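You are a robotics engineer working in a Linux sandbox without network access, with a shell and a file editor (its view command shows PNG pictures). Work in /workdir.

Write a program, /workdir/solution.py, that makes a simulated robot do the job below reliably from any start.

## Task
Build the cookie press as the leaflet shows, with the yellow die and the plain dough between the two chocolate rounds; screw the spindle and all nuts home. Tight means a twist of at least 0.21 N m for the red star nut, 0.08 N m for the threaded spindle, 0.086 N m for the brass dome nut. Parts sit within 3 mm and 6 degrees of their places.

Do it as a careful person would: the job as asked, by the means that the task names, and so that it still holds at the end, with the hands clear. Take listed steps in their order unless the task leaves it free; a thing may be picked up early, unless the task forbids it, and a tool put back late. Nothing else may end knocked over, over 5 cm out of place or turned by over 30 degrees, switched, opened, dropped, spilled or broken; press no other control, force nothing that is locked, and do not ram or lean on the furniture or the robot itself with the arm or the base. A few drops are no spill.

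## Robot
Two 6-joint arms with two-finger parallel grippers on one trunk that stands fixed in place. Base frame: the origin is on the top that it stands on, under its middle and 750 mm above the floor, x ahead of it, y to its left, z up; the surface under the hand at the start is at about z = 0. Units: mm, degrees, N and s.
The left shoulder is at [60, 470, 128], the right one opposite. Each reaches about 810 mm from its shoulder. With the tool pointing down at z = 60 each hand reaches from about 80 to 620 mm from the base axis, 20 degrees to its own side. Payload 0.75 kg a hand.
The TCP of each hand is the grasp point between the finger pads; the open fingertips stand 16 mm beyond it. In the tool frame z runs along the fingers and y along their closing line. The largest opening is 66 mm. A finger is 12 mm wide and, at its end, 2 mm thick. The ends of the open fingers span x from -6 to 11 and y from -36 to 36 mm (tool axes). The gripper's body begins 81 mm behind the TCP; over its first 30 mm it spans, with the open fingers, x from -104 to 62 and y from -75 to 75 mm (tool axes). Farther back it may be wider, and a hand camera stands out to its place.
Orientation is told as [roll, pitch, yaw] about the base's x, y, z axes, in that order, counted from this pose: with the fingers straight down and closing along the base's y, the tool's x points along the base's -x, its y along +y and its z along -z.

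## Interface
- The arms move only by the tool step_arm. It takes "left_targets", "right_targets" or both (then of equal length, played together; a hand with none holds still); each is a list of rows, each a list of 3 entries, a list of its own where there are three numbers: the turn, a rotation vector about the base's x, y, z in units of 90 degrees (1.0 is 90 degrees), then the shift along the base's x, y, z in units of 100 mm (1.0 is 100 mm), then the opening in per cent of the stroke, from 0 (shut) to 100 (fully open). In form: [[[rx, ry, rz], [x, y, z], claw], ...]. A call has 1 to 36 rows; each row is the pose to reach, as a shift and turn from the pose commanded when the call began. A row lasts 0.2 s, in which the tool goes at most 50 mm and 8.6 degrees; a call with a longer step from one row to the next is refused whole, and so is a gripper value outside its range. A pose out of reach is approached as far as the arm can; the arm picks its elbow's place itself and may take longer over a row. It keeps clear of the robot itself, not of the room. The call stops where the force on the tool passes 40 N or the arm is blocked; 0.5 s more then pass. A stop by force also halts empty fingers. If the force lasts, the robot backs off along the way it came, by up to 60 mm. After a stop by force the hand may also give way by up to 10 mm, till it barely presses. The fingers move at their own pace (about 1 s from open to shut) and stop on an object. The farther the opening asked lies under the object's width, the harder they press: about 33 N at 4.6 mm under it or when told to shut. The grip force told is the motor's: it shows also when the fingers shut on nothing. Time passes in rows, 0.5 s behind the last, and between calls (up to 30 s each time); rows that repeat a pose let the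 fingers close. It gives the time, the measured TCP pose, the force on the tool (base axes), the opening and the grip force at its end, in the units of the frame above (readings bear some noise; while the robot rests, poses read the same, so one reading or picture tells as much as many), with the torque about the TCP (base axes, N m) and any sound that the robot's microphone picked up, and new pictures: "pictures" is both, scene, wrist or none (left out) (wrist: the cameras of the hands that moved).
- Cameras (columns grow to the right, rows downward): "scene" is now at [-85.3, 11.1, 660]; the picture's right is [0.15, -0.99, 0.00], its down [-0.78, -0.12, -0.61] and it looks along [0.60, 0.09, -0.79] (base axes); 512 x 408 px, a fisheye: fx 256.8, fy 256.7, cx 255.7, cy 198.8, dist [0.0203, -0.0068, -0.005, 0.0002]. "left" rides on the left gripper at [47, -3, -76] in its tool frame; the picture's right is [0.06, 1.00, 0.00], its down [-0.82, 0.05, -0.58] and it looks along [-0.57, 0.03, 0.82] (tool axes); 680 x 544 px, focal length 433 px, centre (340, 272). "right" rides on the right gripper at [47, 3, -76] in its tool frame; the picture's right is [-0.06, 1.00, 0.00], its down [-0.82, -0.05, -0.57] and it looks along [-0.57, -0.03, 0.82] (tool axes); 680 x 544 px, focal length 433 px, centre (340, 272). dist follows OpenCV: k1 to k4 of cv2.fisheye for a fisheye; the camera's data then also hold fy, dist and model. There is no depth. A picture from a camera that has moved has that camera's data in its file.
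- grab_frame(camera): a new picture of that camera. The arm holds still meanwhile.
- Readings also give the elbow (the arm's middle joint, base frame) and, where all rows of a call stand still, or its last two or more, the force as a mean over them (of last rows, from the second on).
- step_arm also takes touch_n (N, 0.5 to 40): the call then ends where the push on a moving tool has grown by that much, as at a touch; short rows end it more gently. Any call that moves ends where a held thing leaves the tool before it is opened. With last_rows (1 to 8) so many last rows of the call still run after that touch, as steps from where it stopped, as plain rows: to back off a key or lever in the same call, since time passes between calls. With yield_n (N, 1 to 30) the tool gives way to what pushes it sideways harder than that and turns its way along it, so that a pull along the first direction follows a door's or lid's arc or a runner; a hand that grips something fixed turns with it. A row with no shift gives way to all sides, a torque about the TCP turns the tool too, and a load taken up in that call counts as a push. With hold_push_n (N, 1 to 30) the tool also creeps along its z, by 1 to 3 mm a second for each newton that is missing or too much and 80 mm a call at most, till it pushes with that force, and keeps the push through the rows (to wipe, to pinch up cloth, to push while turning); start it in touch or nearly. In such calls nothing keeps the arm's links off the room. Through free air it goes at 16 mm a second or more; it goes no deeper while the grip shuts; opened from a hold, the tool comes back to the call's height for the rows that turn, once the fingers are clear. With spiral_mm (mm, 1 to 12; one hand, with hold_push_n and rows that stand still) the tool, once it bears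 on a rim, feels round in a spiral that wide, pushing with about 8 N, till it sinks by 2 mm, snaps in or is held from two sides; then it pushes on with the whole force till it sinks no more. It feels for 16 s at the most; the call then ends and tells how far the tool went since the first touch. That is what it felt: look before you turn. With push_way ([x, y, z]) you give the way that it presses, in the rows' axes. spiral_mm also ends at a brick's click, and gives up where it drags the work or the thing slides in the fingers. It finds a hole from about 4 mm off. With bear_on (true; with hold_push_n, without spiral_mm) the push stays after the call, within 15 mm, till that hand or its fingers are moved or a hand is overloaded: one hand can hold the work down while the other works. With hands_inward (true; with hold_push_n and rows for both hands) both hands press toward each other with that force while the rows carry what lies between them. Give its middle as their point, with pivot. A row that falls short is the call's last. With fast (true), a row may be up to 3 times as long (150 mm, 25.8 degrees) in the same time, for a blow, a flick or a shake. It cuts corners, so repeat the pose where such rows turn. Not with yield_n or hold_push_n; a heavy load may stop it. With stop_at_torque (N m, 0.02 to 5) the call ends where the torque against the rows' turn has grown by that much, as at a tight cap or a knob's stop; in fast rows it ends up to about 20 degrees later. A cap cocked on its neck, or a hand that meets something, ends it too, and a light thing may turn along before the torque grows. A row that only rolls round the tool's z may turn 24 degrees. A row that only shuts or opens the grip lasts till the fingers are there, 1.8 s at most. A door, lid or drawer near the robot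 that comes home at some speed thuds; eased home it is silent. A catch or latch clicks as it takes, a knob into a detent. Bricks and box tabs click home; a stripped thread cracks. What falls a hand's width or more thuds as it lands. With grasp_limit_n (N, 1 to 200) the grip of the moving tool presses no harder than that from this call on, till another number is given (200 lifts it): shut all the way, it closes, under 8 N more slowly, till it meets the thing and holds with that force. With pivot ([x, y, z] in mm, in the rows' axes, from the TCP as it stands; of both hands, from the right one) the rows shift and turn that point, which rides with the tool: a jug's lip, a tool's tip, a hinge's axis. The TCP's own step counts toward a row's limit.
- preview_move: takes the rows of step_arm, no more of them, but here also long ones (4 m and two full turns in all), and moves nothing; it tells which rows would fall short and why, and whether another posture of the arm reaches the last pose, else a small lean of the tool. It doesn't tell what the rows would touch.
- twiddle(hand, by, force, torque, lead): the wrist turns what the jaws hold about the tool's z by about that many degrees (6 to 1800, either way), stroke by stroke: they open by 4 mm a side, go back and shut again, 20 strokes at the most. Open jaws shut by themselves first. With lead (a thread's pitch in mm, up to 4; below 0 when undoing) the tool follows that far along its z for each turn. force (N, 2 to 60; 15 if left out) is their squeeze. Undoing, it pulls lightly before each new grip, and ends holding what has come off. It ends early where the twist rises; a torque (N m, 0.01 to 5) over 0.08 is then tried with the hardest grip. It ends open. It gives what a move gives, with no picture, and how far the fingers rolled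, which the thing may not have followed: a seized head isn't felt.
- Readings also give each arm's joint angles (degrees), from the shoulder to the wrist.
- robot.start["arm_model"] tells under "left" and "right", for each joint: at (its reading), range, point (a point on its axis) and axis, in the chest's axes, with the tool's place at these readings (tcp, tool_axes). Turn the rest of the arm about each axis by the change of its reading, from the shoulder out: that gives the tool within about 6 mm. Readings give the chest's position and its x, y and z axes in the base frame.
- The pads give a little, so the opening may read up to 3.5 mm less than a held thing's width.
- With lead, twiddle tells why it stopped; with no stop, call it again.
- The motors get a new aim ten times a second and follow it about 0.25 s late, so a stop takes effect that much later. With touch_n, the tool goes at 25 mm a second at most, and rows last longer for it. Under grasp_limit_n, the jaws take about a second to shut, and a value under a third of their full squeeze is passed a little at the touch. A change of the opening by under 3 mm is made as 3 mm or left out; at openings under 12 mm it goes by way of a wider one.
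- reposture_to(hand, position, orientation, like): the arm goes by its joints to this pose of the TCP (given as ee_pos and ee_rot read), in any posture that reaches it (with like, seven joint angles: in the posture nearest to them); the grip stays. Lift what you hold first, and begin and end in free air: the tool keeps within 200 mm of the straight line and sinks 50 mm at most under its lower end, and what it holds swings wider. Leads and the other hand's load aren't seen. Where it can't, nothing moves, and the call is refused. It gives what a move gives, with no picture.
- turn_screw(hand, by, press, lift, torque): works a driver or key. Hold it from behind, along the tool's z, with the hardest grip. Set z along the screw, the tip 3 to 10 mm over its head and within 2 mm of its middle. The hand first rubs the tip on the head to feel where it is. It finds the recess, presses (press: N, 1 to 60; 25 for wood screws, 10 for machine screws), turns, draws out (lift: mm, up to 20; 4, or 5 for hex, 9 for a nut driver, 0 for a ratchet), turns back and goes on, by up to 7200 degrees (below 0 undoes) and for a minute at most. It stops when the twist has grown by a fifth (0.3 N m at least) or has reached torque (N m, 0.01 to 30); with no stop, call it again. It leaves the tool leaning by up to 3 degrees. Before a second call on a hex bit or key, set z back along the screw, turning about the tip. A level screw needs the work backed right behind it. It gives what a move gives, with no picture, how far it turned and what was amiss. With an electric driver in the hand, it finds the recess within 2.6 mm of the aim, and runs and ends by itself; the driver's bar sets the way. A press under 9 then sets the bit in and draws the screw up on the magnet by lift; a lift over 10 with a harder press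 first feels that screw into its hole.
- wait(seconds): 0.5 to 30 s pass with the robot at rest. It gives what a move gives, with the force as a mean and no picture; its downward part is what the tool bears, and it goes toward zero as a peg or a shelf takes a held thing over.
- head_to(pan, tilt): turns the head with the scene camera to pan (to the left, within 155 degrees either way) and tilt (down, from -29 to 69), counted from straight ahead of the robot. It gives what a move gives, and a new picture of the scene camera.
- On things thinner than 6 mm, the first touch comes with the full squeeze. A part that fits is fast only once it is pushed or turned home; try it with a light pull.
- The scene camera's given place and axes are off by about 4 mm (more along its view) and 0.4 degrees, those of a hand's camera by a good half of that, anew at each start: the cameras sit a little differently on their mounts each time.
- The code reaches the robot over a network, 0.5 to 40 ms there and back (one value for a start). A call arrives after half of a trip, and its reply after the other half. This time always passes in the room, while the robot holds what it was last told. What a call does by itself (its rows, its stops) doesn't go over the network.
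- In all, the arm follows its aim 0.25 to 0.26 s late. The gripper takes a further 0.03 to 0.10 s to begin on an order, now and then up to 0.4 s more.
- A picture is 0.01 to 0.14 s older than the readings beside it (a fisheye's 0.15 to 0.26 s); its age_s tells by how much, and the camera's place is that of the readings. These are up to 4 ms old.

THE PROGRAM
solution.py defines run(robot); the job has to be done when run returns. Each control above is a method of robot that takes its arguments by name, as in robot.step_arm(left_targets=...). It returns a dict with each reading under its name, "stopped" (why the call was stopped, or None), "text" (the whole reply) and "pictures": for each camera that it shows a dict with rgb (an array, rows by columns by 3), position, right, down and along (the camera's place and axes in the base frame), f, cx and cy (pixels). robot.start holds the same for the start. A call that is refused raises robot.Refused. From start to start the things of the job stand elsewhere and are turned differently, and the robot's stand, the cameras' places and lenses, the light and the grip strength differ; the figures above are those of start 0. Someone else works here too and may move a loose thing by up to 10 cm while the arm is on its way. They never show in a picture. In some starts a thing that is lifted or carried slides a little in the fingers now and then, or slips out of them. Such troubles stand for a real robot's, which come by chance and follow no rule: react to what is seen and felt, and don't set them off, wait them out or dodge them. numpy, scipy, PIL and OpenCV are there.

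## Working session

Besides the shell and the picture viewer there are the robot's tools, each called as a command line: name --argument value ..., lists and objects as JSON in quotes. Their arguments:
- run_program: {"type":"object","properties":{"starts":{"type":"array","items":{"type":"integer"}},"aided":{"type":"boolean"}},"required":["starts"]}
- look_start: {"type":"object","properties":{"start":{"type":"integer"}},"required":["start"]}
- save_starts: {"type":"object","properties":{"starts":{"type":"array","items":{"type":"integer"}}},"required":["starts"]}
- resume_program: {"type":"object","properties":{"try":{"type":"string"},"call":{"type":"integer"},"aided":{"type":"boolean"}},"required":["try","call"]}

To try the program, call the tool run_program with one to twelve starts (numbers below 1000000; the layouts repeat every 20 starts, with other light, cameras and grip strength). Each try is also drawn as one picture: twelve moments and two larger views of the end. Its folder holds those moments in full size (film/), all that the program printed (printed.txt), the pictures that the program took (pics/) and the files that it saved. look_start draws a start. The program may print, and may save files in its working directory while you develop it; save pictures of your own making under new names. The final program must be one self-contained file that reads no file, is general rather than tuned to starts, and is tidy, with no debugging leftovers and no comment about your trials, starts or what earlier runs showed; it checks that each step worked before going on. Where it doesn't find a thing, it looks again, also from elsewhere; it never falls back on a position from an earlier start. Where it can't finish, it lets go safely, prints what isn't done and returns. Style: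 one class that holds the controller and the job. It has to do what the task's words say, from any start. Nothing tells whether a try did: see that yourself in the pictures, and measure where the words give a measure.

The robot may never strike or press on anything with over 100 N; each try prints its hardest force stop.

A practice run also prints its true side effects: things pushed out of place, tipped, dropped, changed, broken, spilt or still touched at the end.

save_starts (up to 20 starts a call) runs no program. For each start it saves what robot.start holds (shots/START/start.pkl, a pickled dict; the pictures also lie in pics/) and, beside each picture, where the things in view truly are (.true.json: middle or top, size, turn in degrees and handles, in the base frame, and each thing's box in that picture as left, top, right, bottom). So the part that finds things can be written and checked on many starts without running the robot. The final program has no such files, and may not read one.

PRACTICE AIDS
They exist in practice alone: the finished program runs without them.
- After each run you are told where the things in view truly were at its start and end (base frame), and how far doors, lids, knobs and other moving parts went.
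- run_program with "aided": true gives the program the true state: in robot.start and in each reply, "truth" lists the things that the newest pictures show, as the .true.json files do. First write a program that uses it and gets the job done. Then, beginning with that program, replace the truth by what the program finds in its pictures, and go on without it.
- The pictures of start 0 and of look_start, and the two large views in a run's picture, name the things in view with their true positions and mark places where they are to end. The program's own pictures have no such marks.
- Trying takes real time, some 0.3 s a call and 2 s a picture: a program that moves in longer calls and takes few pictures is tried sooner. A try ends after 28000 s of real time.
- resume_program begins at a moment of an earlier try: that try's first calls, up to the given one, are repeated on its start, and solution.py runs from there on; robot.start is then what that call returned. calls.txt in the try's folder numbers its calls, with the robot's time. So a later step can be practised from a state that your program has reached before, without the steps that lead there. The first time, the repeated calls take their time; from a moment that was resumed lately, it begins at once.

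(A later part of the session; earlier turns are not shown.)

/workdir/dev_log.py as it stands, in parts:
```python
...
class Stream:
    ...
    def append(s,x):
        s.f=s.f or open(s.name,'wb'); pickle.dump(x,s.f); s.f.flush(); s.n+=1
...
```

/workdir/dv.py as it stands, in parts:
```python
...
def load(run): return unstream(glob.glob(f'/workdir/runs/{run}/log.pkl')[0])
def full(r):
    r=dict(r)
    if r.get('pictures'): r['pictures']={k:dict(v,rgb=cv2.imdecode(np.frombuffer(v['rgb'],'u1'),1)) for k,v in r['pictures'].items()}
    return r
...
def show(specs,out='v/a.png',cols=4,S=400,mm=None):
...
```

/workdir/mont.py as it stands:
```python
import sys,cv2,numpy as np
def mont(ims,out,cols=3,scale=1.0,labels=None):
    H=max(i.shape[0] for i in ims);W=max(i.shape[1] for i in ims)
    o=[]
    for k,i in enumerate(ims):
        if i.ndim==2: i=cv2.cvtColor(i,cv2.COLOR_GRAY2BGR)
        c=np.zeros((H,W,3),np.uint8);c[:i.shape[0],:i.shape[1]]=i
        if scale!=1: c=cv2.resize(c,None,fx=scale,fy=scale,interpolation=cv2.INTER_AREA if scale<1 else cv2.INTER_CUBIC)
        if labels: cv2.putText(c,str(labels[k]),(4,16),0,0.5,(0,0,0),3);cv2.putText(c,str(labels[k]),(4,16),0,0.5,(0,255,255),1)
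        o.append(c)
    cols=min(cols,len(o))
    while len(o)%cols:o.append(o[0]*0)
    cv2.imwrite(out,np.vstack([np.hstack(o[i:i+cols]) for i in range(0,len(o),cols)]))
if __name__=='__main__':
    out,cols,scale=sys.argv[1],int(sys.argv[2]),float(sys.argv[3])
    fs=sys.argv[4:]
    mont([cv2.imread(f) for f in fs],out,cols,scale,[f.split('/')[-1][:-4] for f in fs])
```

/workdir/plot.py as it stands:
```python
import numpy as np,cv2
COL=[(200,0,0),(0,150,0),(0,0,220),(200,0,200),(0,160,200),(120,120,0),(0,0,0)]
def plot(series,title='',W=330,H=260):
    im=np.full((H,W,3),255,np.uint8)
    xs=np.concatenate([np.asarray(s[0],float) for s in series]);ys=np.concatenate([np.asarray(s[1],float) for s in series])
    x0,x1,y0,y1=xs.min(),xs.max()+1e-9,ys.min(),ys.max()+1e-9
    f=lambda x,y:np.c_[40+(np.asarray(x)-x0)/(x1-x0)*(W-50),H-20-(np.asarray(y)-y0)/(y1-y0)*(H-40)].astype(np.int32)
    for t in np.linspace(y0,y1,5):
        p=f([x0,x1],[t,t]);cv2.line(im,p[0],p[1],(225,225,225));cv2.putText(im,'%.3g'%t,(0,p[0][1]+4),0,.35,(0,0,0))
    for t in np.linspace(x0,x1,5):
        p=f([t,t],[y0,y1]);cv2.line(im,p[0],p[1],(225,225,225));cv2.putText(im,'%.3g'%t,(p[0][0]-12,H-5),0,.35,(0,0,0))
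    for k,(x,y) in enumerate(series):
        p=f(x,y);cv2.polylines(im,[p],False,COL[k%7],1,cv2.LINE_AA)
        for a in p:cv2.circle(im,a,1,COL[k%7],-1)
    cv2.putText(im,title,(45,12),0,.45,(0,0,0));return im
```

```bash
cd /workdir && ./lv 029_start54 | grep -v -e option -e settle -e trim | awk -F'[][ ]' '$2>190' | cut -c1-170 | awk '/feel/{c++; if(c>2 && c%3) next} !/feel/{c=0} {print}' | head -190
```

```text
[191 353s] feel [-0.05 -1.09 -1. 0.04 -0.22 0.22] 1.4 [0.7,-0.2,4.6] 43.4
[192 354s] feel [-0.27 -1.11 1.1 -0.04 -0.15 0.22] 0.0 [1,0.6,2.4] 43.4
[192 354s] entered yellow die 5.1 [0.27 1.11 11.9 0.04 0.15 -0.22]
[197 359s] lowered yellow die [-0.46 -1.01 -1.45 -0.54 0.26 0.05]
[200 363s] travel right 18 1 [61. 14. 0. -10. 77. 106.]
[202 368s] fit yellow die 0.89 [-2.01 2.24 -1.55 3.41 -0.14 -2.63] [331.85 -165.79 21.36]
[202 368s] within yellow die [-2.01 2.24 -1.55] 3.4
[202 368s] STATE 3 call 202
[202 368s] travel right 18 1 [48. 10. -9. 10. 88. 91.]
[204 371s] review cup 0.99
[204 371s] review red die 0.86
[204 371s] review chocolate dough 1 0.88
[204 371s] review plain dough 0.82
[204 371s] review barrel 0.92
[204 371s] within cup [-256.16 128.4 -41.65] 0.1
[204 371s] travel right 18 1 [46. 8. 18. 3. 53. -14.]
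[206 378s] fit cup 0.82 [-3.09 2.04 -0.53 0.07 0.04 2.38] [330.78 -166. 9.38]
[208 381s] feel [1.66 2.76 -12.87 0.04 -0.13 -0.14] 0.0 [-0.8,-0.2,1.3] 65.9
[209 382s] feel [1.16 2.03 -5.2 0.35 -0.41 -0.16] 0.0 [-1.7,-2.3,2.1] 65.9
[210 382s] feel [0.41 1.34 0.38 0.39 -0.54 -0.18] 0.0 [-2.3,-3.3,1.8] 65.9
[216 389s] gripped cup 55.4 27.2
[217 390s] travel right 10 2 [77. 34. -28. 7. 76. -48.]
[218 398s] ODD ['heard: thud','stopped in row 10 (right hand): the held thing left the tool; the commanded pose is now the measured one']
[218 398s] SETBACK cup stopped in row 10 (right hand): the held thing left the tool; the commanded pose is now the measured one
[219 400s] travel right 18 1 [80. 10. 9. -2. 41. 5.]
[221 404s] travel right 18 1 [98. 15. -4. -29. 68. 74.]
[223 407s] fit base 0.77 [-0.09 0.78 -0.79 0.11 -0.24 -0.41] [157. 57.68 -2.06]
[223 407s] locate base 0.76
[223 407s] travel right 18 1 [47. 17. -4. 4. 86. 23.]
[225 413s] travel right 18 1 [52. 12. 3. -10. 76. -78.]
[227 418s] fit cup 0.0 [-0.14 -0.04 -0.02 -0.02 0.02 -0.] [329.85 -166.11 56.45]
[227 418s] travel right 18 1 [45. 2. 18. 4. 61. -24.]
[229 423s] fit cup 0.0 [-0.24 -0.1 0.03 -0.08 0.03 0.01] [329.75 -166.17 56.5]
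[229 423s] travel right 18 1 [52. 2. 17. -6. 61. 31.]
[231 428s] fit cup 0.0 [-0.15 -0.15 -0.15 -0.02 0.1 -0.02] [329.85 -166.22 56.32]
[231 428s] locate cup 0
[231 428s] travel right 18 1 [31. 3. 8. 10. 76. -83.]
[233 433s] travel right 18 1 [51. -30. 53. -4. 37. 8.]
[235 437s] search cup 0.64 (array([167.27,-97.52, 14.98]),np.float64(0))
[235 437s] within cup [-77.1 135.75 -50.67] 0.1
[235 437s] travel right 18 1 [64. -16. 27. 5. 70. -31.]
[237 441s] review cup 0.85
[237 441s] within cup [-77.1 135.75 -50.67] 0.1
[237 441s] travel right 18 1 [20. -29. 19. -0. 99. 21.]
[238 447s] travel left 18 2 [-80. 40. -32. 1. 69. -6.]
[240 453s] fit cup 0.58 [-3.71 2.1 -0.85 -0.04 -0.12 -2.51] [163.56 -95.41 -0.87]
[242 456s] feel [0.75 -1.91 -16.92 0.15 -0.26 -0.09] 0.0 [-0.3,1,3.2] 65.9
[243 457s] feel [0.51 -2.65 -7.29 -0.58 -0.23 0.06] 0.0 [-0.6,5.2,1.8] 65.9
[244 458s] feel [0.18 -1.94 -0.2 -0.77 -0.28 0.05] 0.0 [-1.6,8,0.3] 65.9
[248 462s] gripped cup 57.0 26.3
[249 463s] travel left 18 3 [-79. 10. 10. 5. 58. -26.]
[251 469s] fit cup 0.56 [-0.42 0.99 0.04 0.28 0.24 -0.04] [155.74 58.56 82.72]
[251 469s] travel left 18 3 [-73. 6. 12. 4. 60. -19.]
[253 474s] fit cup 0.59 [0.35 -0.04 -0.2 -0.32 -0.3 -0.09] [192.54 83.58 100.28]
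[253 474s] travel left 18 2 [-85. 11. -2. 6. 70. -31.]
[255 478s] fit cup 0.67 [0.72 -2.51 0.59 -6.89 -3.25 3.54] [120.71 31.71 134.08]
[255 478s] fit base 0.69 [0.2 -0.28 0.03 -0.04 0.07 0.32] [156.85 57.47 -1.44]
[255 478s] fit cradle 0.81 [0.52 -0.54 0.39 -0.03 -0.02 0.] [157.27 57.47 50.99]
[255 478s] replanned True
[255 478s] travel left 18 2 [-78. 15. 3. 2. 67. -15.]
[257 483s] feel [-0.18 -0.62 -7.43 -0.07 0.18 -0.24] 0.0 [0,0.4,0.4] 56.8
[258 484s] feel [-0.46 1.13 -2.55 0.24 0.23 -0.24] 0.0 [-0.5,-1,0.3] 56.8
[259 485s] feel [0.21 0.01 -0.58 -0.29 -0.06 0.06] 0.0 [0.1,2.9,-0.8] 56.8
[267 492s] feel [0.98 0.34 -1.97 -0.2 -0.23 -0.04] 0.0 [-1.2,2.4,3.7] 56.6
[279 504s] feel [1.63 0.74 -1.06 -0.1 0.68 -0.41] 2.3 [-4.2,0.6,8.7] 56.6
[285 509s] feel [-13.73 -0.5 -1.4 0.01 1.59 -0.89] 2.7 [-1.9,0.2,7.7] 56.2
[287 511s] entered cup 5.6 [13.19 -0.12 4.41 -0.29 -0.8 0.92]
[288 512s] feel [-12.9 1.5 -2.26 0.6 0.64 -0.08] 3.9 [-1.7,0.6,12.1] 55.2
[289 513s] feel [-12.9 1.6 -2.16 0.6 0.63 0.02] 5.6 [-1,1.5,12.5] 55.2
[290 516s] stir 1.5 [0.87 -0.59 -0.82]
[291 517s] feel [-13.77 2.19 -1.34 0.89 0.3 0.26] 5.8 [-0.4,0.1,11.8] 54.9
[292 518s] feel [-13.83 2.24 -1.36 0.81 0.25 0.26] 6.9 [-2.1,4.7,11.7] 54.9
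[298 524s] lowered cup [11.32 1.59 0.88 -0.09 1.19 -0.14]
[301 527s] travel left 18 2 [-66. 2. 9. -8. 71. 58.]
[303 531s] fit cup 0.43 [3.83 -0.74 -3.96 5.95 4.46 -53.66] [161.1 56.73 47.03]
[303 531s] travel left 18 1 [-70. -3. 14. -5. 67. 31.]
[305 536s] fit cup 0.58 [6.34 -0.84 -4. -0.6 2.93 -3.48] [163.61 56.63 47.]
[305 536s] within cup [-6.08 -1.96 -4.] 3.0
[305 536s] SETBACK cup the cup is not on its seat
[305 536s] travel left 18 1 [-59. 0. 21. -31. 56. 77.]
[307 540s] travel left 18 2 [-76. 19. -13. -3. 91. -20.]
[309 545s] fit base 0.79 [0.64 0.11 -0.85 -0.11 -0.13 -0.05] [157.5 57.58 -2.28]
[309 545s] locate base 0.8
[309 545s] travel left 18 2 [-70. -2. 15. -5. 66. 31.]
[311 552s] travel left 18 2 [-74. 15. -10. -8. 88. -63.]
[313 557s] fit cup 0.8 [5.5 1.83 5.35 3.97 0.62 46.54] [169.11 58.46 52.34]
[313 557s] within cup [-10.08 -5.49 1.15] 3.8
[313 557s] travel left 18 2 [-74. -13. 14. 0. 76. 2.]
[315 564s] review cup 0.91
[315 564s] review star nut 2 0.91
[315 564s] within cup [-10.08 -5.49 1.15] 3.8
[315 564s] travel left 18 2 [-79. 16. -3. 7. 76. -94.]
[317 572s] fit cup 0.79 [-0.37 0.17 0.09 -0.53 -0.72 0.02] [168.74 58.63 52.43]
[319 574s] feel [2.23 2.07 -15.95 0.36 0.01 0.22] 0.0 [-0.3,-0.6,2.3] 63.7
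[320 575s] feel [1.51 0.69 -8.53 -0.11 0.24 -0.25] 0.0 [0.5,-0.8,2.8] 63.7
[321 576s] feel [1.01 0.33 -1.42 -0.14 0.34 0.03] 0.0 [0.1,-0.6,2.2] 63.7
[324 580s] gripped cup 55.5 26.7
[325 581s] travel left 18 2 [-79. 10. 10. 5. 58. -26.]
[327 586s] fit cup 0.65 [3.57 -4.35 -1.68 -0.8 0.21 1.21] [160.84 55.12 79.57]
[327 586s] travel left 18 1 [-77. 9. 12. 5. 57. -24.]
[329 589s] fit cup 0.67 [0.31 -0.62 0.1 -0.5 -0.2 0.] [169.13 61.73 71.91]
[329 589s] travel left 18 2 [-85. 11. -2. 6. 70. -31.]
[331 592s] fit cup 0.77 [5.16 -5.79 -3.83 0.37 0.05 1.21] [131.48 20.91 131.13]
[331 592s] fit base 0.75 [-0.03 -0.51 -0.17 -0.04 0.11 0.04] [157.25 57.34 -1.43]
[331 592s] fit cradle 0.71 [-0.31 -0.65 0.08 -0.01 -0. -0.07] [157.41 56.68 51.09]
[331 592s] replanned True
[331 592s] travel left 18 2 [-80. 9. 12. 6. 59. -30.]
[333 599s] feel [-1.02 2.51 -7.98 0.78 0.13 -0.36] 0.0 [0.9,-2.4,1.8] 55.5
[334 600s] feel [-1.21 0.74 -3.96 0.27 -0.03 -0.4] 0.0 [1.3,-3.4,1.5] 55.5
[335 601s] feel [-2.1 -0.98 -0.18 -0.33 0.25 -0.23] 0.0 [1.6,-1.5,1.8] 55.5
[352 617s] feel [-0.72 -0.55 -0.01 -0.18 -0.27 0.06] 0.0 [4.5,-5.2,1.5] 55.5
[355 622s] stir 1.5 [-0.51 0.22 -1.52]
[356 622s] feel [-0.92 1.63 -0.84 0.75 -0.15 -0.05] 3.1 [4.7,-4.9,4.4] 55.5
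[356 622s] entered cup 5.2 [0.92 -1.63 4.84 -0.75 0.15 0.05]
[357 623s] feel [-1.41 2.26 -3.94 0.82 -0.08 -0.1] 5.8 [4.8,-4.1,4.5] 55.5
[358 626s] stir 1.5 [-0.07 0.69 -2.69]
[359 627s] feel [-1.34 1.76 -0.85 0.9 0. -0.21] 3.5 [4.9,-6.6,2.9] 55.5
[362 630s] lowered cup [-0.57 0.68 -0.32 -0.31 0.71 0.67]
[365 633s] travel left 18 2 [-76. 13. -22. 11. 96. 91.]
[367 640s] fit cup 0.65 [-5.33 4.16 -6.84 6.29 0.51 0.6] [152.08 60.84 44.25]
[367 640s] within cup [6.6 -1.48 -6.83] 6.3
[367 640s] SETBACK cup the cup is not on its seat
[367 640s] travel left 18 2 [-76. 19. -13. -3. 91. -20.]
[369 647s] travel left 18 2 [-64. 8. -5. -9. 83. 80.]
[371 654s] fit base 0.51 [-1.91 -0.36 0.19 -0.56 0.32 -0.54] [155.34 56.97 -1.24]
[371 654s] travel left 18 1 [-59. -17. 32. -24. 51. 52.]
[373 659s] fit base 0.53 [-2.48 -1.21 0.8 -0.85 1.5 -1.45] [154.78 56.12 -0.62]
[373 659s] locate base 0.5
[373 659s] travel left 18 1 [-53. -19. 44. -30. 45. 65.]
[375 664s] travel left 18 1 [-44. 12. 9. -30. 74. 109.]
[377 668s] search base 0.27 (array([243.91,-60.33,100.87]),np.float64(0))
[377 668s] travel left 18 1 [-44. -4. 29. -33. 60. 93.]
[379 676s] search base 0.18 (array([149.06, 51.32,112.03]),np.float64(0))
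[379 676s] travel left 18 1 [-45. 8. 15. -29. 74. 112.]
[381 689s] travel left 18 1 [-77. -34. 55. -3. 36. 7.]
[383 694s] search base 0.32 (array([152.68, 52.9 ,101.07]),np.float64(0))
[383 694s] travel left 18 1 [-77. -34. 55. -3. 36. 7.]
[385 701s] search base 0.37 (array([152.85, 52.4 ,100.81]),np.float64(0))
[385 701s] travel left 18 1 [-59. -22. 47. -3. 32. 6.]
[387 713s] travel left 18 1 [-31. -0. 25. -33. 59. 91.]
[389 717s] search base 0.34 (array([151.29, 62.11,110.74]),np.float64(0))
[389 717s] travel left 18 1 [-46. 21. -17. -9. 86. 105.]
[391 725s] search base 0.31 (array([152.94, 55.24,100.93]),np.float64(0))
[391 725s] travel left 18 2 [-72. 24. -22. -8. 80. 57.]
[393 737s] travel left 18 2 [-88. 16. -10. 5. 72. -27.]
[395 742s] search base 0.19 (array([167.84, 53.07,100.98]),np.float64(0))
[395 742s] travel left 18 1 [-21. -29. 19. 1. 97. -21.]
[396 748s] travel right 18 1 [45. -10. 36. 34. 60. -92.]
[398 754s] search base 0.24 (array([151.29, 59.72,111.68]),np.float64(0))
[398 754s] travel right 18 1 [41. -16. 42. 27. 43. -55.]
[400 762s] travel right 18 1 [45. 11. -2. 10. 79. -81.]
[402 766s] search base 0.29 (array([152.23, 52.35,100.95]),np.float64(0))
[402 766s] travel right 18 1 [60. 18. -17. 7. 95. 47.]
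[404 775s] search base 0.29 (array([152.23, 52.35,100.95]),np.float64(0))
[404 775s] travel right 18 2 [86. 14. -2. -3. 47. 5.]
[406 784s] travel right 18 2 [20. -29. 19. -0. 99. 21.]
[407 789s] travel left 18 1 [-52. -43. 48. -7. 76. 46.]
[409 794s] search base 0.27 (array([150.93, 62.76,110.74]),np.float64(0))
[409 794s] travel left 18 1 [-73. -22. 30. -8. 84. -64.]
[411 802s] search base 0.27 (array([150.93, 62.76,110.74]),np.float64(0))
[411 802s] travel left 18 1 [-67. -21. 34. 10. 70. -65.]
[413 810s] travel left 18 1 [-47. -7. 16. 10. 82. 66.]
[415 815s] search base 0.08 (array([375.35,242.3 ,111.8]),np.float64(0))
[415 815s] travel left 18 1 [-4. -3. 28. -28. 75. 119.]
[417 823s] search base 0.39 (array([166.9 , 95.92,110.46]),np.float64(0))
[417 823s] travel left 18 2 [-31. 1. 24. -27. 42. 55.]
[419 834s] travel left 18 1 [-61. -1. 26. 25. 39. -50.]
[421 838s] search base 0.07 (array([463.99,-86.36,101.28]),np.float64(0))
[421 838s] travel left 18 1 [-60. 29. -29. 10. 86. -78.]
[423 843s] search base 0.07 (array([463.99,-86.36,101.28]),np.float64(0))
[423 843s] travel left 18 2 [-94. 31. -21. 18. 52. -37.]
[425 851s] travel left 18 1 [-74. 33. -24. -19. 55. 41.]
[427 854s] search base 0.02 (array([186. ,-432.07, 111.07]),np.float64(0))
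[427 854s] travel left 18 2 [-21. -29. 19. 1. 97. -21.]
[428 861s] travel right 18 1 [42. -25. 37. 10. 79. -96.]
[430 867s] search base 0.02 (array([186. ,-432.07, 111.07]),np.float64(0))
[430 867s] travel right 18 1 [32. -0. 25. 25. 41. -48.]
[432 872s] travel right 18 2 [63. 2. 23. -28. 44. 57.]
[434 877s] search base 0.06 (array([482.5 , 12.48,101.06]),np.float64(0))
[434 877s] travel right 18 1 [59. 31. -33. -10. 90. 82.]
[436 883s] search base 0.27 (array([490.88,-202.84, 110.5]),np.float64(0))
[436 883s] travel right 18 1 [46. -7. 16. 9. 84. 67.]
[437 889s] Traceback (most recent call last):
 File "solution.py",line 2051,in run
 File "solution.py",line 2080,in main
 File "solution.py",line 1794,in build
 File "solution.py",line 1867,in persist
 File "solution.py",line 1879,in recover
 File "solution.py",line 1769,in locate
 File "solution.py",line 1435,in hunt
```

```bash
cd /workdir && cat dv.py && cat > /tmp/a.py <<'E'
from dv import *
log=load('029_start54')
ims=[]
for k in (233,235,237,240,313,317):
    r=full(log[k][2])
    for n,p in r['pictures'].items(): ims.append(p['rgb'])
a=np.vstack([np.hstack(ims[:3]),np.hstack(ims[3:6])])
cv2.imwrite('v/a.png',a[...,::-1])
E
./py /tmp/a.py; grep -h "left the tool" runs/02[3-9]*/log.txt | grep -c SETBACK; grep "SETBACK.*left the tool" runs/0[12]*/log.txt | cut -c1-120
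```

```text
import sys,glob,pickle,os,time
sys.path.insert(0,'/workdir')
from mont import mont
from plot import plot
for _f in sorted(glob.glob('/workdir/src/*.py'))[:0]: pass
exec(compile(''.join(open(f).read() for f in sorted(glob.glob('/workdir/src/*.py'))),'/workdir/solution.py','exec'))
np.set_printoptions(suppress=True,precision=2,linewidth=200)
dbg=print
def unstream(p):
    f=open(p,'rb');out=[]
    try:
        while True: out.append(pickle.load(f))
    except Exception: pass
    return out[0] if isinstance(out[0],list) else out
def load(run): return unstream(glob.glob(f'/workdir/runs/{run}/log.pkl')[0])
def full(r):
    r=dict(r)
    if r.get('pictures'): r['pictures']={k:dict(v,rgb=cv2.imdecode(np.frombuffer(v['rgb'],'u1'),1)) for k,v in r['pictures'].items()}
    return r
def cal(n):
    V,P,T=pickle.load(open(f'/tmp/cal{n}.pkl','rb'))
    for v in V: v.free=np.ones(v.rgb.shape[:2],'u1')
    for v in V[:2]: v.arm.cast=colour_cast([u for u in V[:20] if u.arm is v.arm])
    for v in V: r=v.rgb;develop(orient(v));v.rgb=r
    return V,P,T
NS=(1,2,4,5,7,8,9,14,15,16)
def crop(v,c,mm,S=300,items=(),others=()):
    c=np.asarray(c,float);p=project(v,c);k=S/(mm*v.focal/carry(inverse(v.camera),c)[2])
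    im=cv2.warpAffine(np.ascontiguousarray(v.rgb[...,::-1]),np.c_[-k*np.eye(2),S/2+k*p],(S,S),flags=cv2.INTER_CUBIC)
    for form,at in items:
        e=visible_edges(v,form,at,[o for o in list(items)+list(others) if o[1] is not at])
        for q,o in zip(S/2-(e.pixels-p)*k,e.outline): cv2.circle(im,(q*16).astype(int),12,(255,0,255) if o else (0,0,255),-1,cv2.LINE_AA,4)
    return im
def nearest(V,c,r=15):
    c=np.asarray(c,float);pts=c+grid((-r,r),(-r,r),(0,))
    return sorted([v for v in V if in_sight(v,pts,()).all()],key=lambda v:norm(v.camera[:3,3]-c))
SPIN={1:(382,225,23,115),2:(446,281,23,32),4:(357,328,22,90),7:(430,330,53,-90),16:(456,509,12,89),0:(398,506,12,0)}
DOME={1:(452,-341,21),2:(442,-211,21),5:(407,-163,21),16:(471,-241,21)}
KEY={'base':'base','dish':'dish','cradle':'cradle','cup':'cup','yellow fl':'yellow die','barrel':'barrel','choc':'chocolate dough','plain':'plain dough','piston':'piston','spacer':'spacer','bridge':'bridge','star nut':'star nut','hand grip':'hand grip'}
def truth_items(T):
    return [(k,pose(t['centre'][:2]+t['foot_top_z'][:1],turn(Z*t['yaw'])),t.get('tilt',0)) for t in T for s,k in KEY.items() if s in t['name']]
def overlay(v,items):
    im=np.ascontiguousarray(v.rgb[...,::-1])
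    for form,at in items:
        e=visible_edges(v,form,at,[o for o in items if o[1] is not at])
        for q,o in zip(e.pixels,e.outline): cv2.circle(im,(q*16).astype(int),12,(255,0,255) if o else (0,0,255),-1,cv2.LINE_AA,4)
    return im
def truth(n,T):
    G=pickle.load(open('/tmp/gt.pkl','rb'))[n]
    return [(k,G@a,t) for k,a,t in truth_items(T)]
def fits(run): return unstream(f'/workdir/runs/{run}/fits.pkl')
def fviews(log,f):
    V=[]
    for call,h,cam,tool,cast,free in f[6]:
        r=full(log[call][2]);p=r['pictures'][h]
        v=Record(arm=Record(hand=h,errors=np.zeros(24),cast=cast),joints=np.zeros(6),mount=pose(),rgb=p['rgb'],focal=p['f'],centre=np.array([p['cx'],p['cy']])-.5,width=r[h+'_gripper_width'],call=call)
        v.free=cv2.imdecode(free,0);develop(v);v.rgb=p['rgb'];v.camera,v.tool,v.free=cam,tool,cv2.imdecode(free,0);v.joints=joints_for(h,tool_pose(r[h+'_ee_pos'],*r[h+'_ee_rot']));V.append(v)
    return V
FORM=lambda n:FORMS[n.rstrip(' 12')]
def show(specs,out='v/a.png',cols=4,S=400,mm=None):
    ims=[];L=[]
    for run,name,lo,hi in specs:
        log=load(run)
        for f in fits(run):
            if f[1].startswith(name) and lo<=f[0]<=hi:
                fm=FORM(f[1])
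                for v in fviews(log,f):
                    ims.append(crop(v,middle_of(fm,f[3]),mm or 2.8*np.hypot(fm.radius,fm.height/2),S,[(fm,f[3])],[(FORM(k),a) for k,a in f[5].items() if k!=f[1]]));L.append(f'{run[-2:]} {v.call} {f[1]} {f[4]:.2f}')
    mont(ims,out,cols,labels=L)
def state(run,k):
    s=CookiePress(Record(Refused=KeyError,start=pickle.load(open('/workdir/shots/7/start.pkl','rb'))))
    s.__dict__.update(pickle.load(open(f'/workdir/runs/{run}/state{k}.pkl','rb')))
    for n,t in s.things.items(): k=n.rstrip(' 12');t.form=FORMS[k];t.grasps=GRASPS.get(k,[None]);t.grasp=t.grasps[0];t.tight=False
    for a in s.arms: a.load=a.load and s.things[a.load]
    f=s.fixtures;s.fixtures=np.vstack([robot_points(),f[f[:,0]>160]])
    return s
14
runs/016_start7/log.txt:[53 584s] SETBACK plain dough stopped in row 1 (right hand): the held thing left the tool; the c
runs/016_start7/log.txt:[70 621s] SETBACK plain dough stopped in row 2 (right hand): the held thing left the tool; the c
runs/016_start7/log.txt:[90 658s] SETBACK plain dough stopped in row 1 (right hand): the held thing left the tool; the c
runs/016_start7/log.txt:[106 692s] SETBACK plain dough stopped in row 2 (right hand): the held thing left the tool; the 
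runs/016_start7/log.txt:[127 731s] SETBACK plain dough stopped in row 1 (right hand): the held thing left the tool; the 
runs/016_start7/log.txt:[147 768s] SETBACK plain dough stopped in row 2 (right hand): the held thing left the tool; the 
runs/023_start7/log.txt:[93 190s] SETBACK dish stopped in row 8 (right hand): the held thing left the tool; the commande
runs/023_start7/log.txt:[2928 3860s] SETBACK star nut 1 stopped in row 6 (left hand): the held thing left the tool; the 
runs/025_start1/log.txt:[633 1012s] SETBACK star nut 1 stopped in row 1 (left hand): the held thing left the tool; the c
runs/025_start4/log.txt:[587 963s] SETBACK star nut 1 stopped in row 1 (left hand): the held thing left the tool; the co
runs/025_start4/log.txt:[609 998s] SETBACK star nut 1 stopped in row 1 (left hand): the held thing left the tool; the co
runs/025_start4/log.txt:[632 1034s] SETBACK star nut 1 stopped in row 1 (left hand): the held thing left the tool; the c
runs/025_start4/log.txt:[895 1333s] SETBACK star nut 2 stopped in row 1 (left hand): the held thing left the tool; the c
runs/025_start9/log.txt:[590 1001s] SETBACK spacer 2 stopped in row 5 (left hand): the held thing left the tool; the com
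runs/026_start24/log.txt:[114 229s] SETBACK dish stopped in row 8 (left hand): the held thing left the tool; the command
runs/026_start24/log.txt:[1115 1624s] SETBACK spindle stopped in row 5 (left hand): the held thing left the tool; the co
runs/026_start24/log.txt:[1134 1661s] SETBACK spindle stopped in row 5 (left hand): the held thing left the tool; the co
runs/028_start17/log.txt:[525 853s] SETBACK spacer 2 stopped in row 1 (left hand): the held thing left the tool; the com
runs/029_start39/log.txt:[160 316s] SETBACK cradle stopped in row 5 (left hand): the held thing left the tool; the comma
runs/029_start54/log.txt:[218 398s] SETBACK cup stopped in row 10 (right hand): the held thing left the tool; the comman
```

View /workdir/v/a.png

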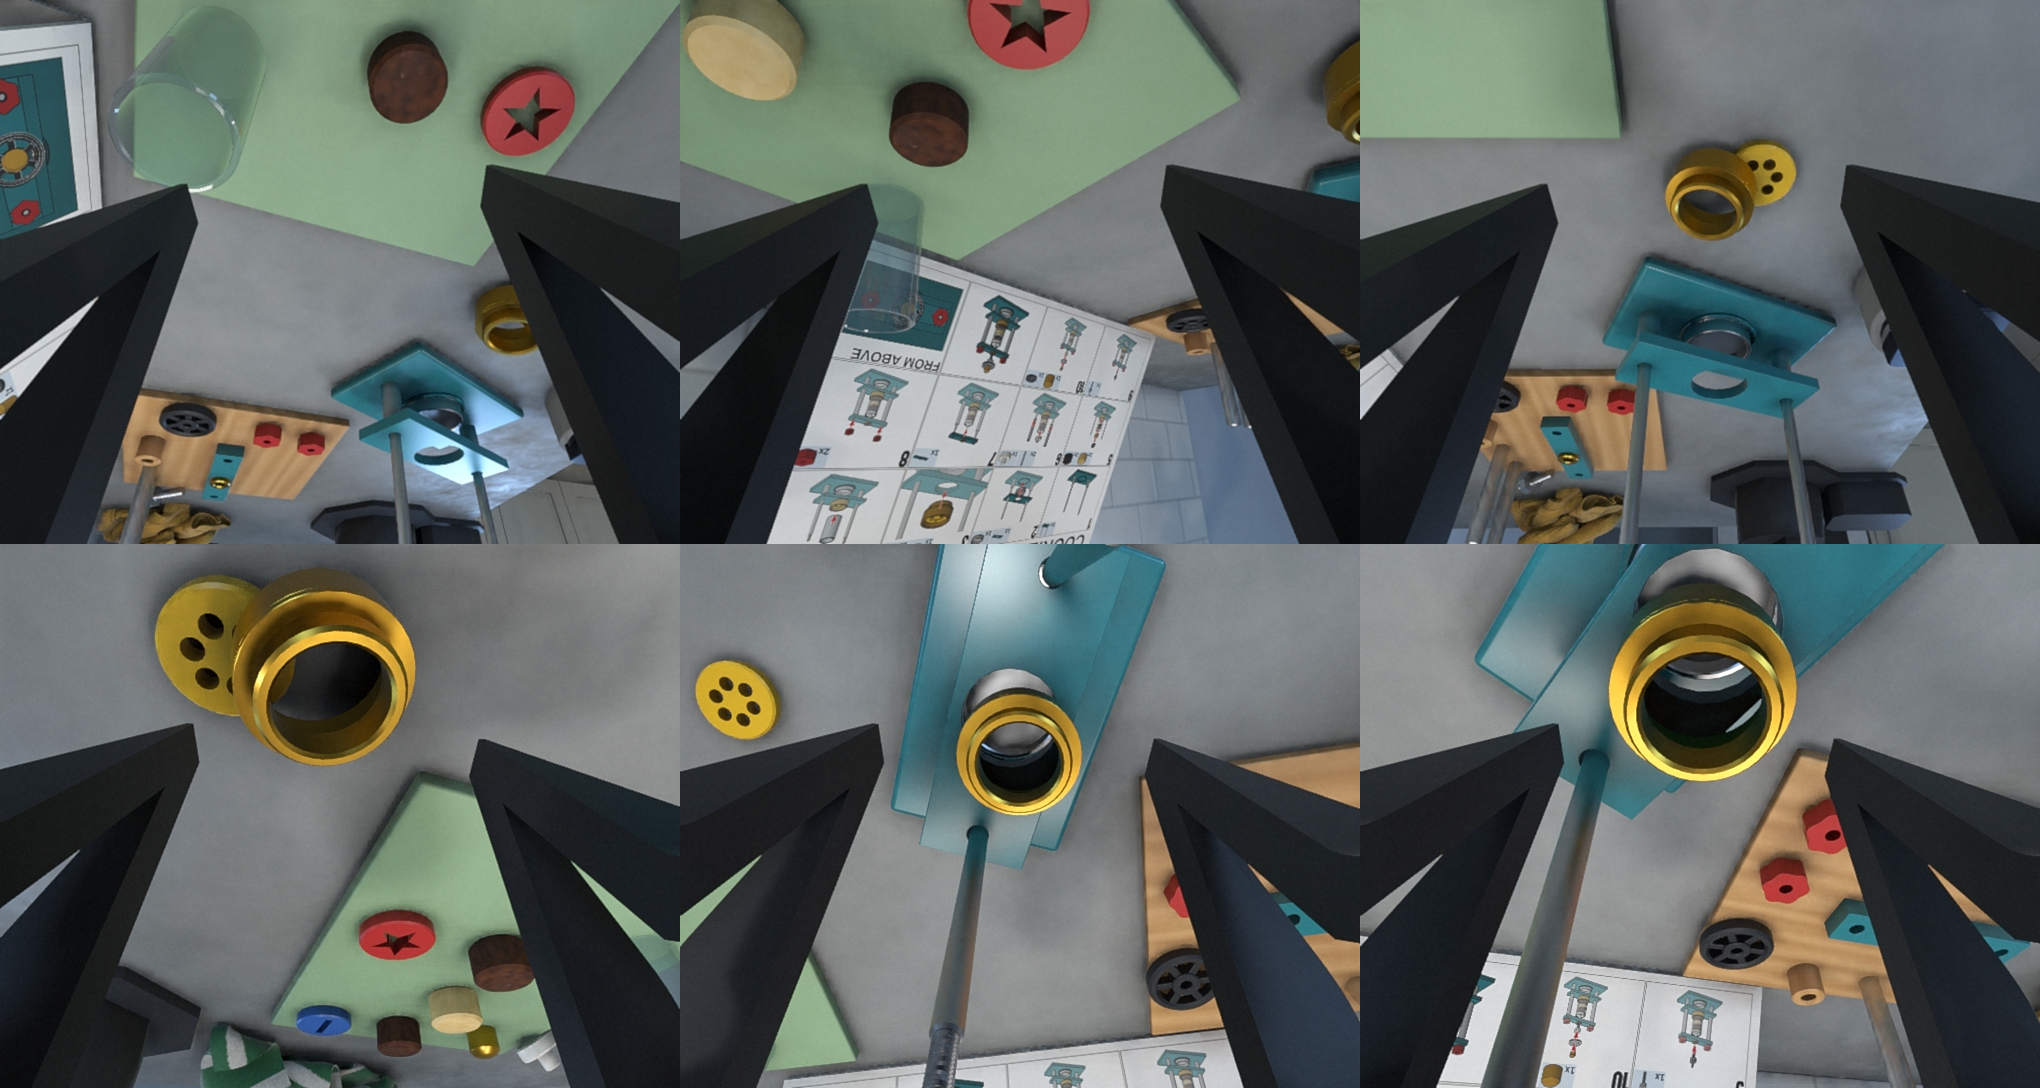

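```bash
cd /workdir && ./lv 029_start37 | grep -v -e settle -e trim | awk -F'[][ ]' '$2>1035 && $2<1072 || /search (holder|spindle)/' | cut -c1-170 | head -70; grep option runs/029_start37/log.txt | awk -F'[][ ]' '$2>1035' | head -20; cat > /tmp/a.py <<'E'
from dv import *
show([('029_start37','holder',1035,1071),('029_start37','spindle',1035,1064)],cols=4,S=480,mm=160)
E
./py /tmp/a.py
```

```text
[38 75s] search holder 0.78 (array([465.71,287.43, 22.84]),np.float64(0))
[38 75s] search spindle 0.42 (array([391.4 ,484.41, 12.55]),np.float64(80))
[1036 1415s] roll q6 -42 [232.9 37.9 191.] [0.2 0.1] [0.5,-3.5,-0.3] T 0.1 26.9 ([235,39,195],-27,0)
[1037 1416s] roll q6 -18 [232.8 37.8 190.9] [0.2 0.1] [0.1,-3,0.4] T 0.08 26.9 ([235,39,195],-51,0)
[1038 1417s] roll q6 6 [232.7 37.7 190.8] [0.1 0.] [0.8,-2.4,-0.4] T 0.1 26.9 ([235,39,195],-75,0)
[1039 1418s] roll q6 30 [232.5 37.8 190.7] [0.2 0.1] [-0.2,2.3,-0.4] T 0.09 26.9 ([235,39,195],-99,0)
[1040 1418s] roll q6 54 [232.4 37.9 190.6] [0.2 0.1] [-0.1,-4,0.1] T 0.23 26.9 ([235,39,194],-123,0)
[1041 1419s] roll q6 72 [232.4 37.9 190.6] [0.2 0.2] [-1.4,0,-0.6] T 0.45 26.9 ([235,39,194],-141,0)
[1042 1420s] roll q6 77 [232.3 37.9 190.7] [0.1 0.1] [0.6,-5,1.8] T 0.55 26.9 ([235,39,194],-146,0)
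[1042 1420s] within star nut 2 [-0.24 -2.31 1.63] 4.1
[1042 1420s] TIGHT star nut 2 1.6329162407471358
[1045 1423s] travel left 18 1 [-71. 10. -16. 5. 86. -24.]
[1047 1429s] fit star nut 2 0.86 [1.43 0.89 -0.04 -0.11 -0.25 0.28] [233.09 38.6 184.27]
[1047 1429s] within star nut 2 [-1.07 -1.3 -0.05] 0.3
[1047 1429s] STATE 14 call 1047
[1047 1429s] travel left 18 2 [-36. 12. 9. 26. 87. -130.]
[1049 1436s] review spindle 0.91
[1049 1436s] option left 41 -90 0.9 inf [2. 6. 37. 3. 37. -7.] False
[1049 1436s] option left 34 -70 1.1 0.82 [3. 17. 20. 1. 63. -5.] [-1. 38. -1. -61. 91. 131.]
[1049 1436s] option left 34 -80 0.68 0.89 [2. 11. 28. 2. 50. -5.] [0. 43. -2. -67. 97. 134.]
[1049 1436s] travel left 18 1 [3. 14. 15. 1. 71. -5.]
[1051 1443s] fit spindle 0.4 [-0.47 0.61 -0.03 -0. 0.01 -0.36] [348.67 479.98 5.]
[1053 1446s] feel [-3.22 0.07 -14.87 0.23 0.08 0.18] 0.0 [1.3,-0.3,3.2] 33.7
[1054 1446s] feel [-1.66 0.53 -7.44 0.2 0.17 0.15] 0.0 [1.3,-0.7,1.8] 33.7
[1055 1447s] feel [-0.28 -0.96 -1.02 -0.17 -0.18 0.01] 0.0 [1.6,0.9,3.3] 33.7
[1056 1448s] feel [-0.09 0.01 0.96 0.13 -0.24 0.05] 0.0 [-1.3,-0.4,2.3] 33.7
[1057 1450s] gripped spindle 25.8 32.8
[1058 1451s] travel left 18 2 [-1. 34. -2. -61. 94. 125.]
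[1060 1459s] fit spindle 0.55 [-0.55 -1.4 -0.64 -1.55 0.48 -0.] [466.47 287.74 56.41]
[1060 1459s] travel left 18 1 [-2. 38. -9. -62. 94. 123.]
[1062 1462s] fit spindle 0.5 [0.01 -0.42 0.02 -0.45 -0.01 -0.04] [487.65 278.41 45.81]
[1062 1462s] travel left 18 2 [0. 30. 5. -60. 93. 129.]
[1064 1465s] fit spindle 0.58 [0.17 0.14 0.02 -0.03 0.11 -0.04] [440.81 293.44 46.79]
[1064 1465s] fit holder 0.0 [0. 0. 0. 0. 0. 0.] [465.39 287.59 10.39]
[1064 1465s] SETBACK spindle the holder is no longer there
[1064 1465s] travel left 18 1 [-1. 33. -2. -60. 93. 124.]
[1066 1470s] fit spindle 0.52 [-0.21 -0.04 0.02 -0.12 0.04 0.06] [465.51 288.77 52.96]
[1066 1470s] travel left 18 1 [-2. 37. -9. -60. 93. 122.]
[1068 1473s] fit spindle 0.52 [-0.06 0. -0.1 -0.1 -0.06 -0.03] [489.24 280.06 48.33]
[1068 1473s] travel left 18 2 [-0. 29. 5. -59. 92. 128.]
[1070 1476s] fit spindle 0.54 [-0.15 -0.51 0.14 -0.34 0.25 0.02] [442.83 295.82 49.62]
[1070 1476s] fit holder 0.0 [0. 0. 0. 0. 0. 0.] [465.39 287.59 10.39]
[1070 1476s] SETBACK spindle the holder is no longer there
[1070 1476s] travel left 18 1 [-1. 32. -2. -59. 93. 124.]
[1049 1436s]   option left 41 -90 0.9 inf [ 2.  6. 37.  3. 37. -7.] False
[1049 1436s]   option left 34 -70 1.1 0.82 [ 3. 17. 20.  1. 63. -5.] [ -1.  38.  -1. -61.  91. 131.]
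[1049 1436s]   option left 34 -80 0.68 0.89 [ 2. 11. 28.  2. 50. -5.] [  0.  43.  -2. -67.  97. 134.]
```

View /workdir/v/a.png

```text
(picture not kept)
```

```bash
cd /workdir
f(){ ./lv $1 | grep -v -e settle -e option -e travel | awk -F'[][ ]' "\$2>$2 && \$2<$3" | cut -c1-150; echo; }; f 029_start18 236 258; f 029_start39 254 276; f 029_start39 1700 1745 | grep -v -e roll -e feel; cat > /tmp/a.py <<'E'
from dv import *
show([('029_start18','yellow',247,250),('029_start39','yellow',265,268),('029_start39','dome',1708,1711),('029_start54','base',371,371)],cols=4,S=480)
E
./py /tmp/a.py
```

```text
[237 432s] trim [-0.26 -0.98 0.02]
[238 432s] trim [0.09 0.7 -0.02]
[238 432s] feel [0.09 0.7 -0.26 0.86 -0.39 -0.02] 0.0 [-0.1,-1.8,1.7] 43.3
[239 433s] feel [-0.2 0.1 -1.4 0.67 -0.28 -0.05] 0.9 [1.1,-0.2,2.6] 43.3
[240 434s] feel [-0.08 0.18 -0.6 0.66 -0.29 0.04] 0.9 [1.4,0.6,2.9] 43.3
[240 434s] entered yellow die 3.4 [0.08 -0.18 13.6 -0.66 0.29 -0.04]
[241 435s] trim [0.34 0.73 -0.]
[242 436s] trim [0.24 0.83 -0.]
[243 437s] trim [-0.08 0.53 -0.02]
[244 438s] trim [-0.08 0.53 -0.02]
[244 438s] lowered yellow die [0.09 -0.54 -1.18 -0.68 0.16 0.11]
[249 446s] fit yellow die 0.54 [-1.38 4.78 3.57 -0.04 -5.78 8.71] [346.44 -112.95 26.77]
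[249 446s] within yellow die [-1.38 4.78 3.57] 5.8
[249 446s] SETBACK yellow die the yellow die is not on its seat
[253 457s] fit cup 0.9 [-1.93 4. -2.52 0.09 -0.97 -2.93] [345.9 -113.73 7.68]
[253 457s] locate cup 0.9
[257 466s] fit yellow die 0.88 [-2.1 -1.66 -3.2 -3.93 3.81 -9.53] [344.34 -114.61 23.58]
[257 466s] within yellow die [-0.22 -0.7 1.54] 4.5
[257 466s] STATE 3 call 257

[255 456s] trim [-0.89 -0.42 0.]
[256 457s] trim [0.92 0.79 0.11]
[257 458s] feel [0.92 0.69 0.05 0.24 -0.36 0.1] 0.0 [-4.9,-5.7,1.8] 43.5
[258 459s] feel [0.62 0.49 -1.15 0.24 -0.36 0.1] 0.7 [-3.9,-4.6,1.4] 43.5
[259 460s] feel [0.53 0.08 0.16 0.24 -0.36 0.1] 0.0 [-2.8,-5.5,2.7] 43.5
[259 460s] entered yellow die 4.2 [-0.53 -0.08 12.84 -0.24 0.36 -0.1]
[259 460s] trim [0.52 0.09 -0.]
[260 460s] trim [-1.35 -1.36 -0.03]
[261 461s] trim [-0.92 -0.16 -0.08]
[262 462s] trim [0.18 0.45 0.04]
[262 462s] lowered yellow die [-0.19 -0.44 -0.35 -0.41 0.27 -0.04]
[267 472s] fit yellow die 0.59 [-0.73 2.93 9.2 5.45 -13.58 39.4] [402.53 -97.27 32.94]
[267 472s] within yellow die [-0.73 2.94 9.19] 14.3
[267 472s] SETBACK yellow die the yellow die is not on its seat
[271 484s] fit cup 0.86 [-1.44 3.57 -1.25 -1.1 -2.97 -4.33] [401.82 -96.63 9.49]
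[271 484s] locate cup 0.86
[275 491s] fit yellow die 0.83 [-2.7 -0.12 -10.01 -11.33 9.54 5.86] [399.83 -97.39 22.93]
[275 491s] within yellow die [-0.24 -0.65 -0.24] 1.4
[275 491s] STATE 3 call 275

[1705 2257s] within dome nut [-0.49 0.7 2.14] 11.3
[1705 2257s] TIGHT dome nut 2.136668304742358
[1710 2266s] fit dome nut 0.77 [0.1 0.14 1.39 0.38 0.18 0.06] [164.08 54.52 248.25]
[1710 2266s] within dome nut [-0.11 0.14 1.39] 0.4
[1710 2266s] SETBACK dome nut the dome nut is not on its seat
[1714 2279s] fit base 0.79 [-0.44 -0.27 0.34 0.58 0.4 -0.74] [162.88 53.65 1.29]
[1714 2279s] locate base 0.72
[1718 2289s] fit dome nut 0.74 [0.55 -0.52 -0.55 -1.4 -0.17 17.11] [164.62 54. 247.7]
[1718 2289s] within dome nut [0.1 2.45 1.66] 0.9
[1720 2295s] review dome nut 0.75
[1720 2295s] within dome nut [0.1 2.45 1.66] 0.9
[1722 2298s] fit dome nut 0.75 [-0.49 0. 0.2 0.01 0. 0.01] [164.13 54. 247.9]
[1730 2307s] gripped dome nut 23.6 25.9
[1733 2310s] lowered dome nut [2.36 0.38 1.87 -1.15 0.03 -0.05]
[1733 2310s] STATE dome nut call 1733
[1736 2312s] within dome nut [-1.51 2.64 1.66] 0.6
[1736 2312s] TIGHT dome nut 1.6754931579720278
[1741 2322s] fit dome nut 0.77 [1.56 0.77 1.38 0.38 -0.64 0.26] [163.79 54.3 247.4]
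[1741 2322s] within dome nut [-0.39 1.71 1.37] 0.7
[1741 2322s] STATE end call 1741
[1742 2326s] END cpu 380 MB 418
```

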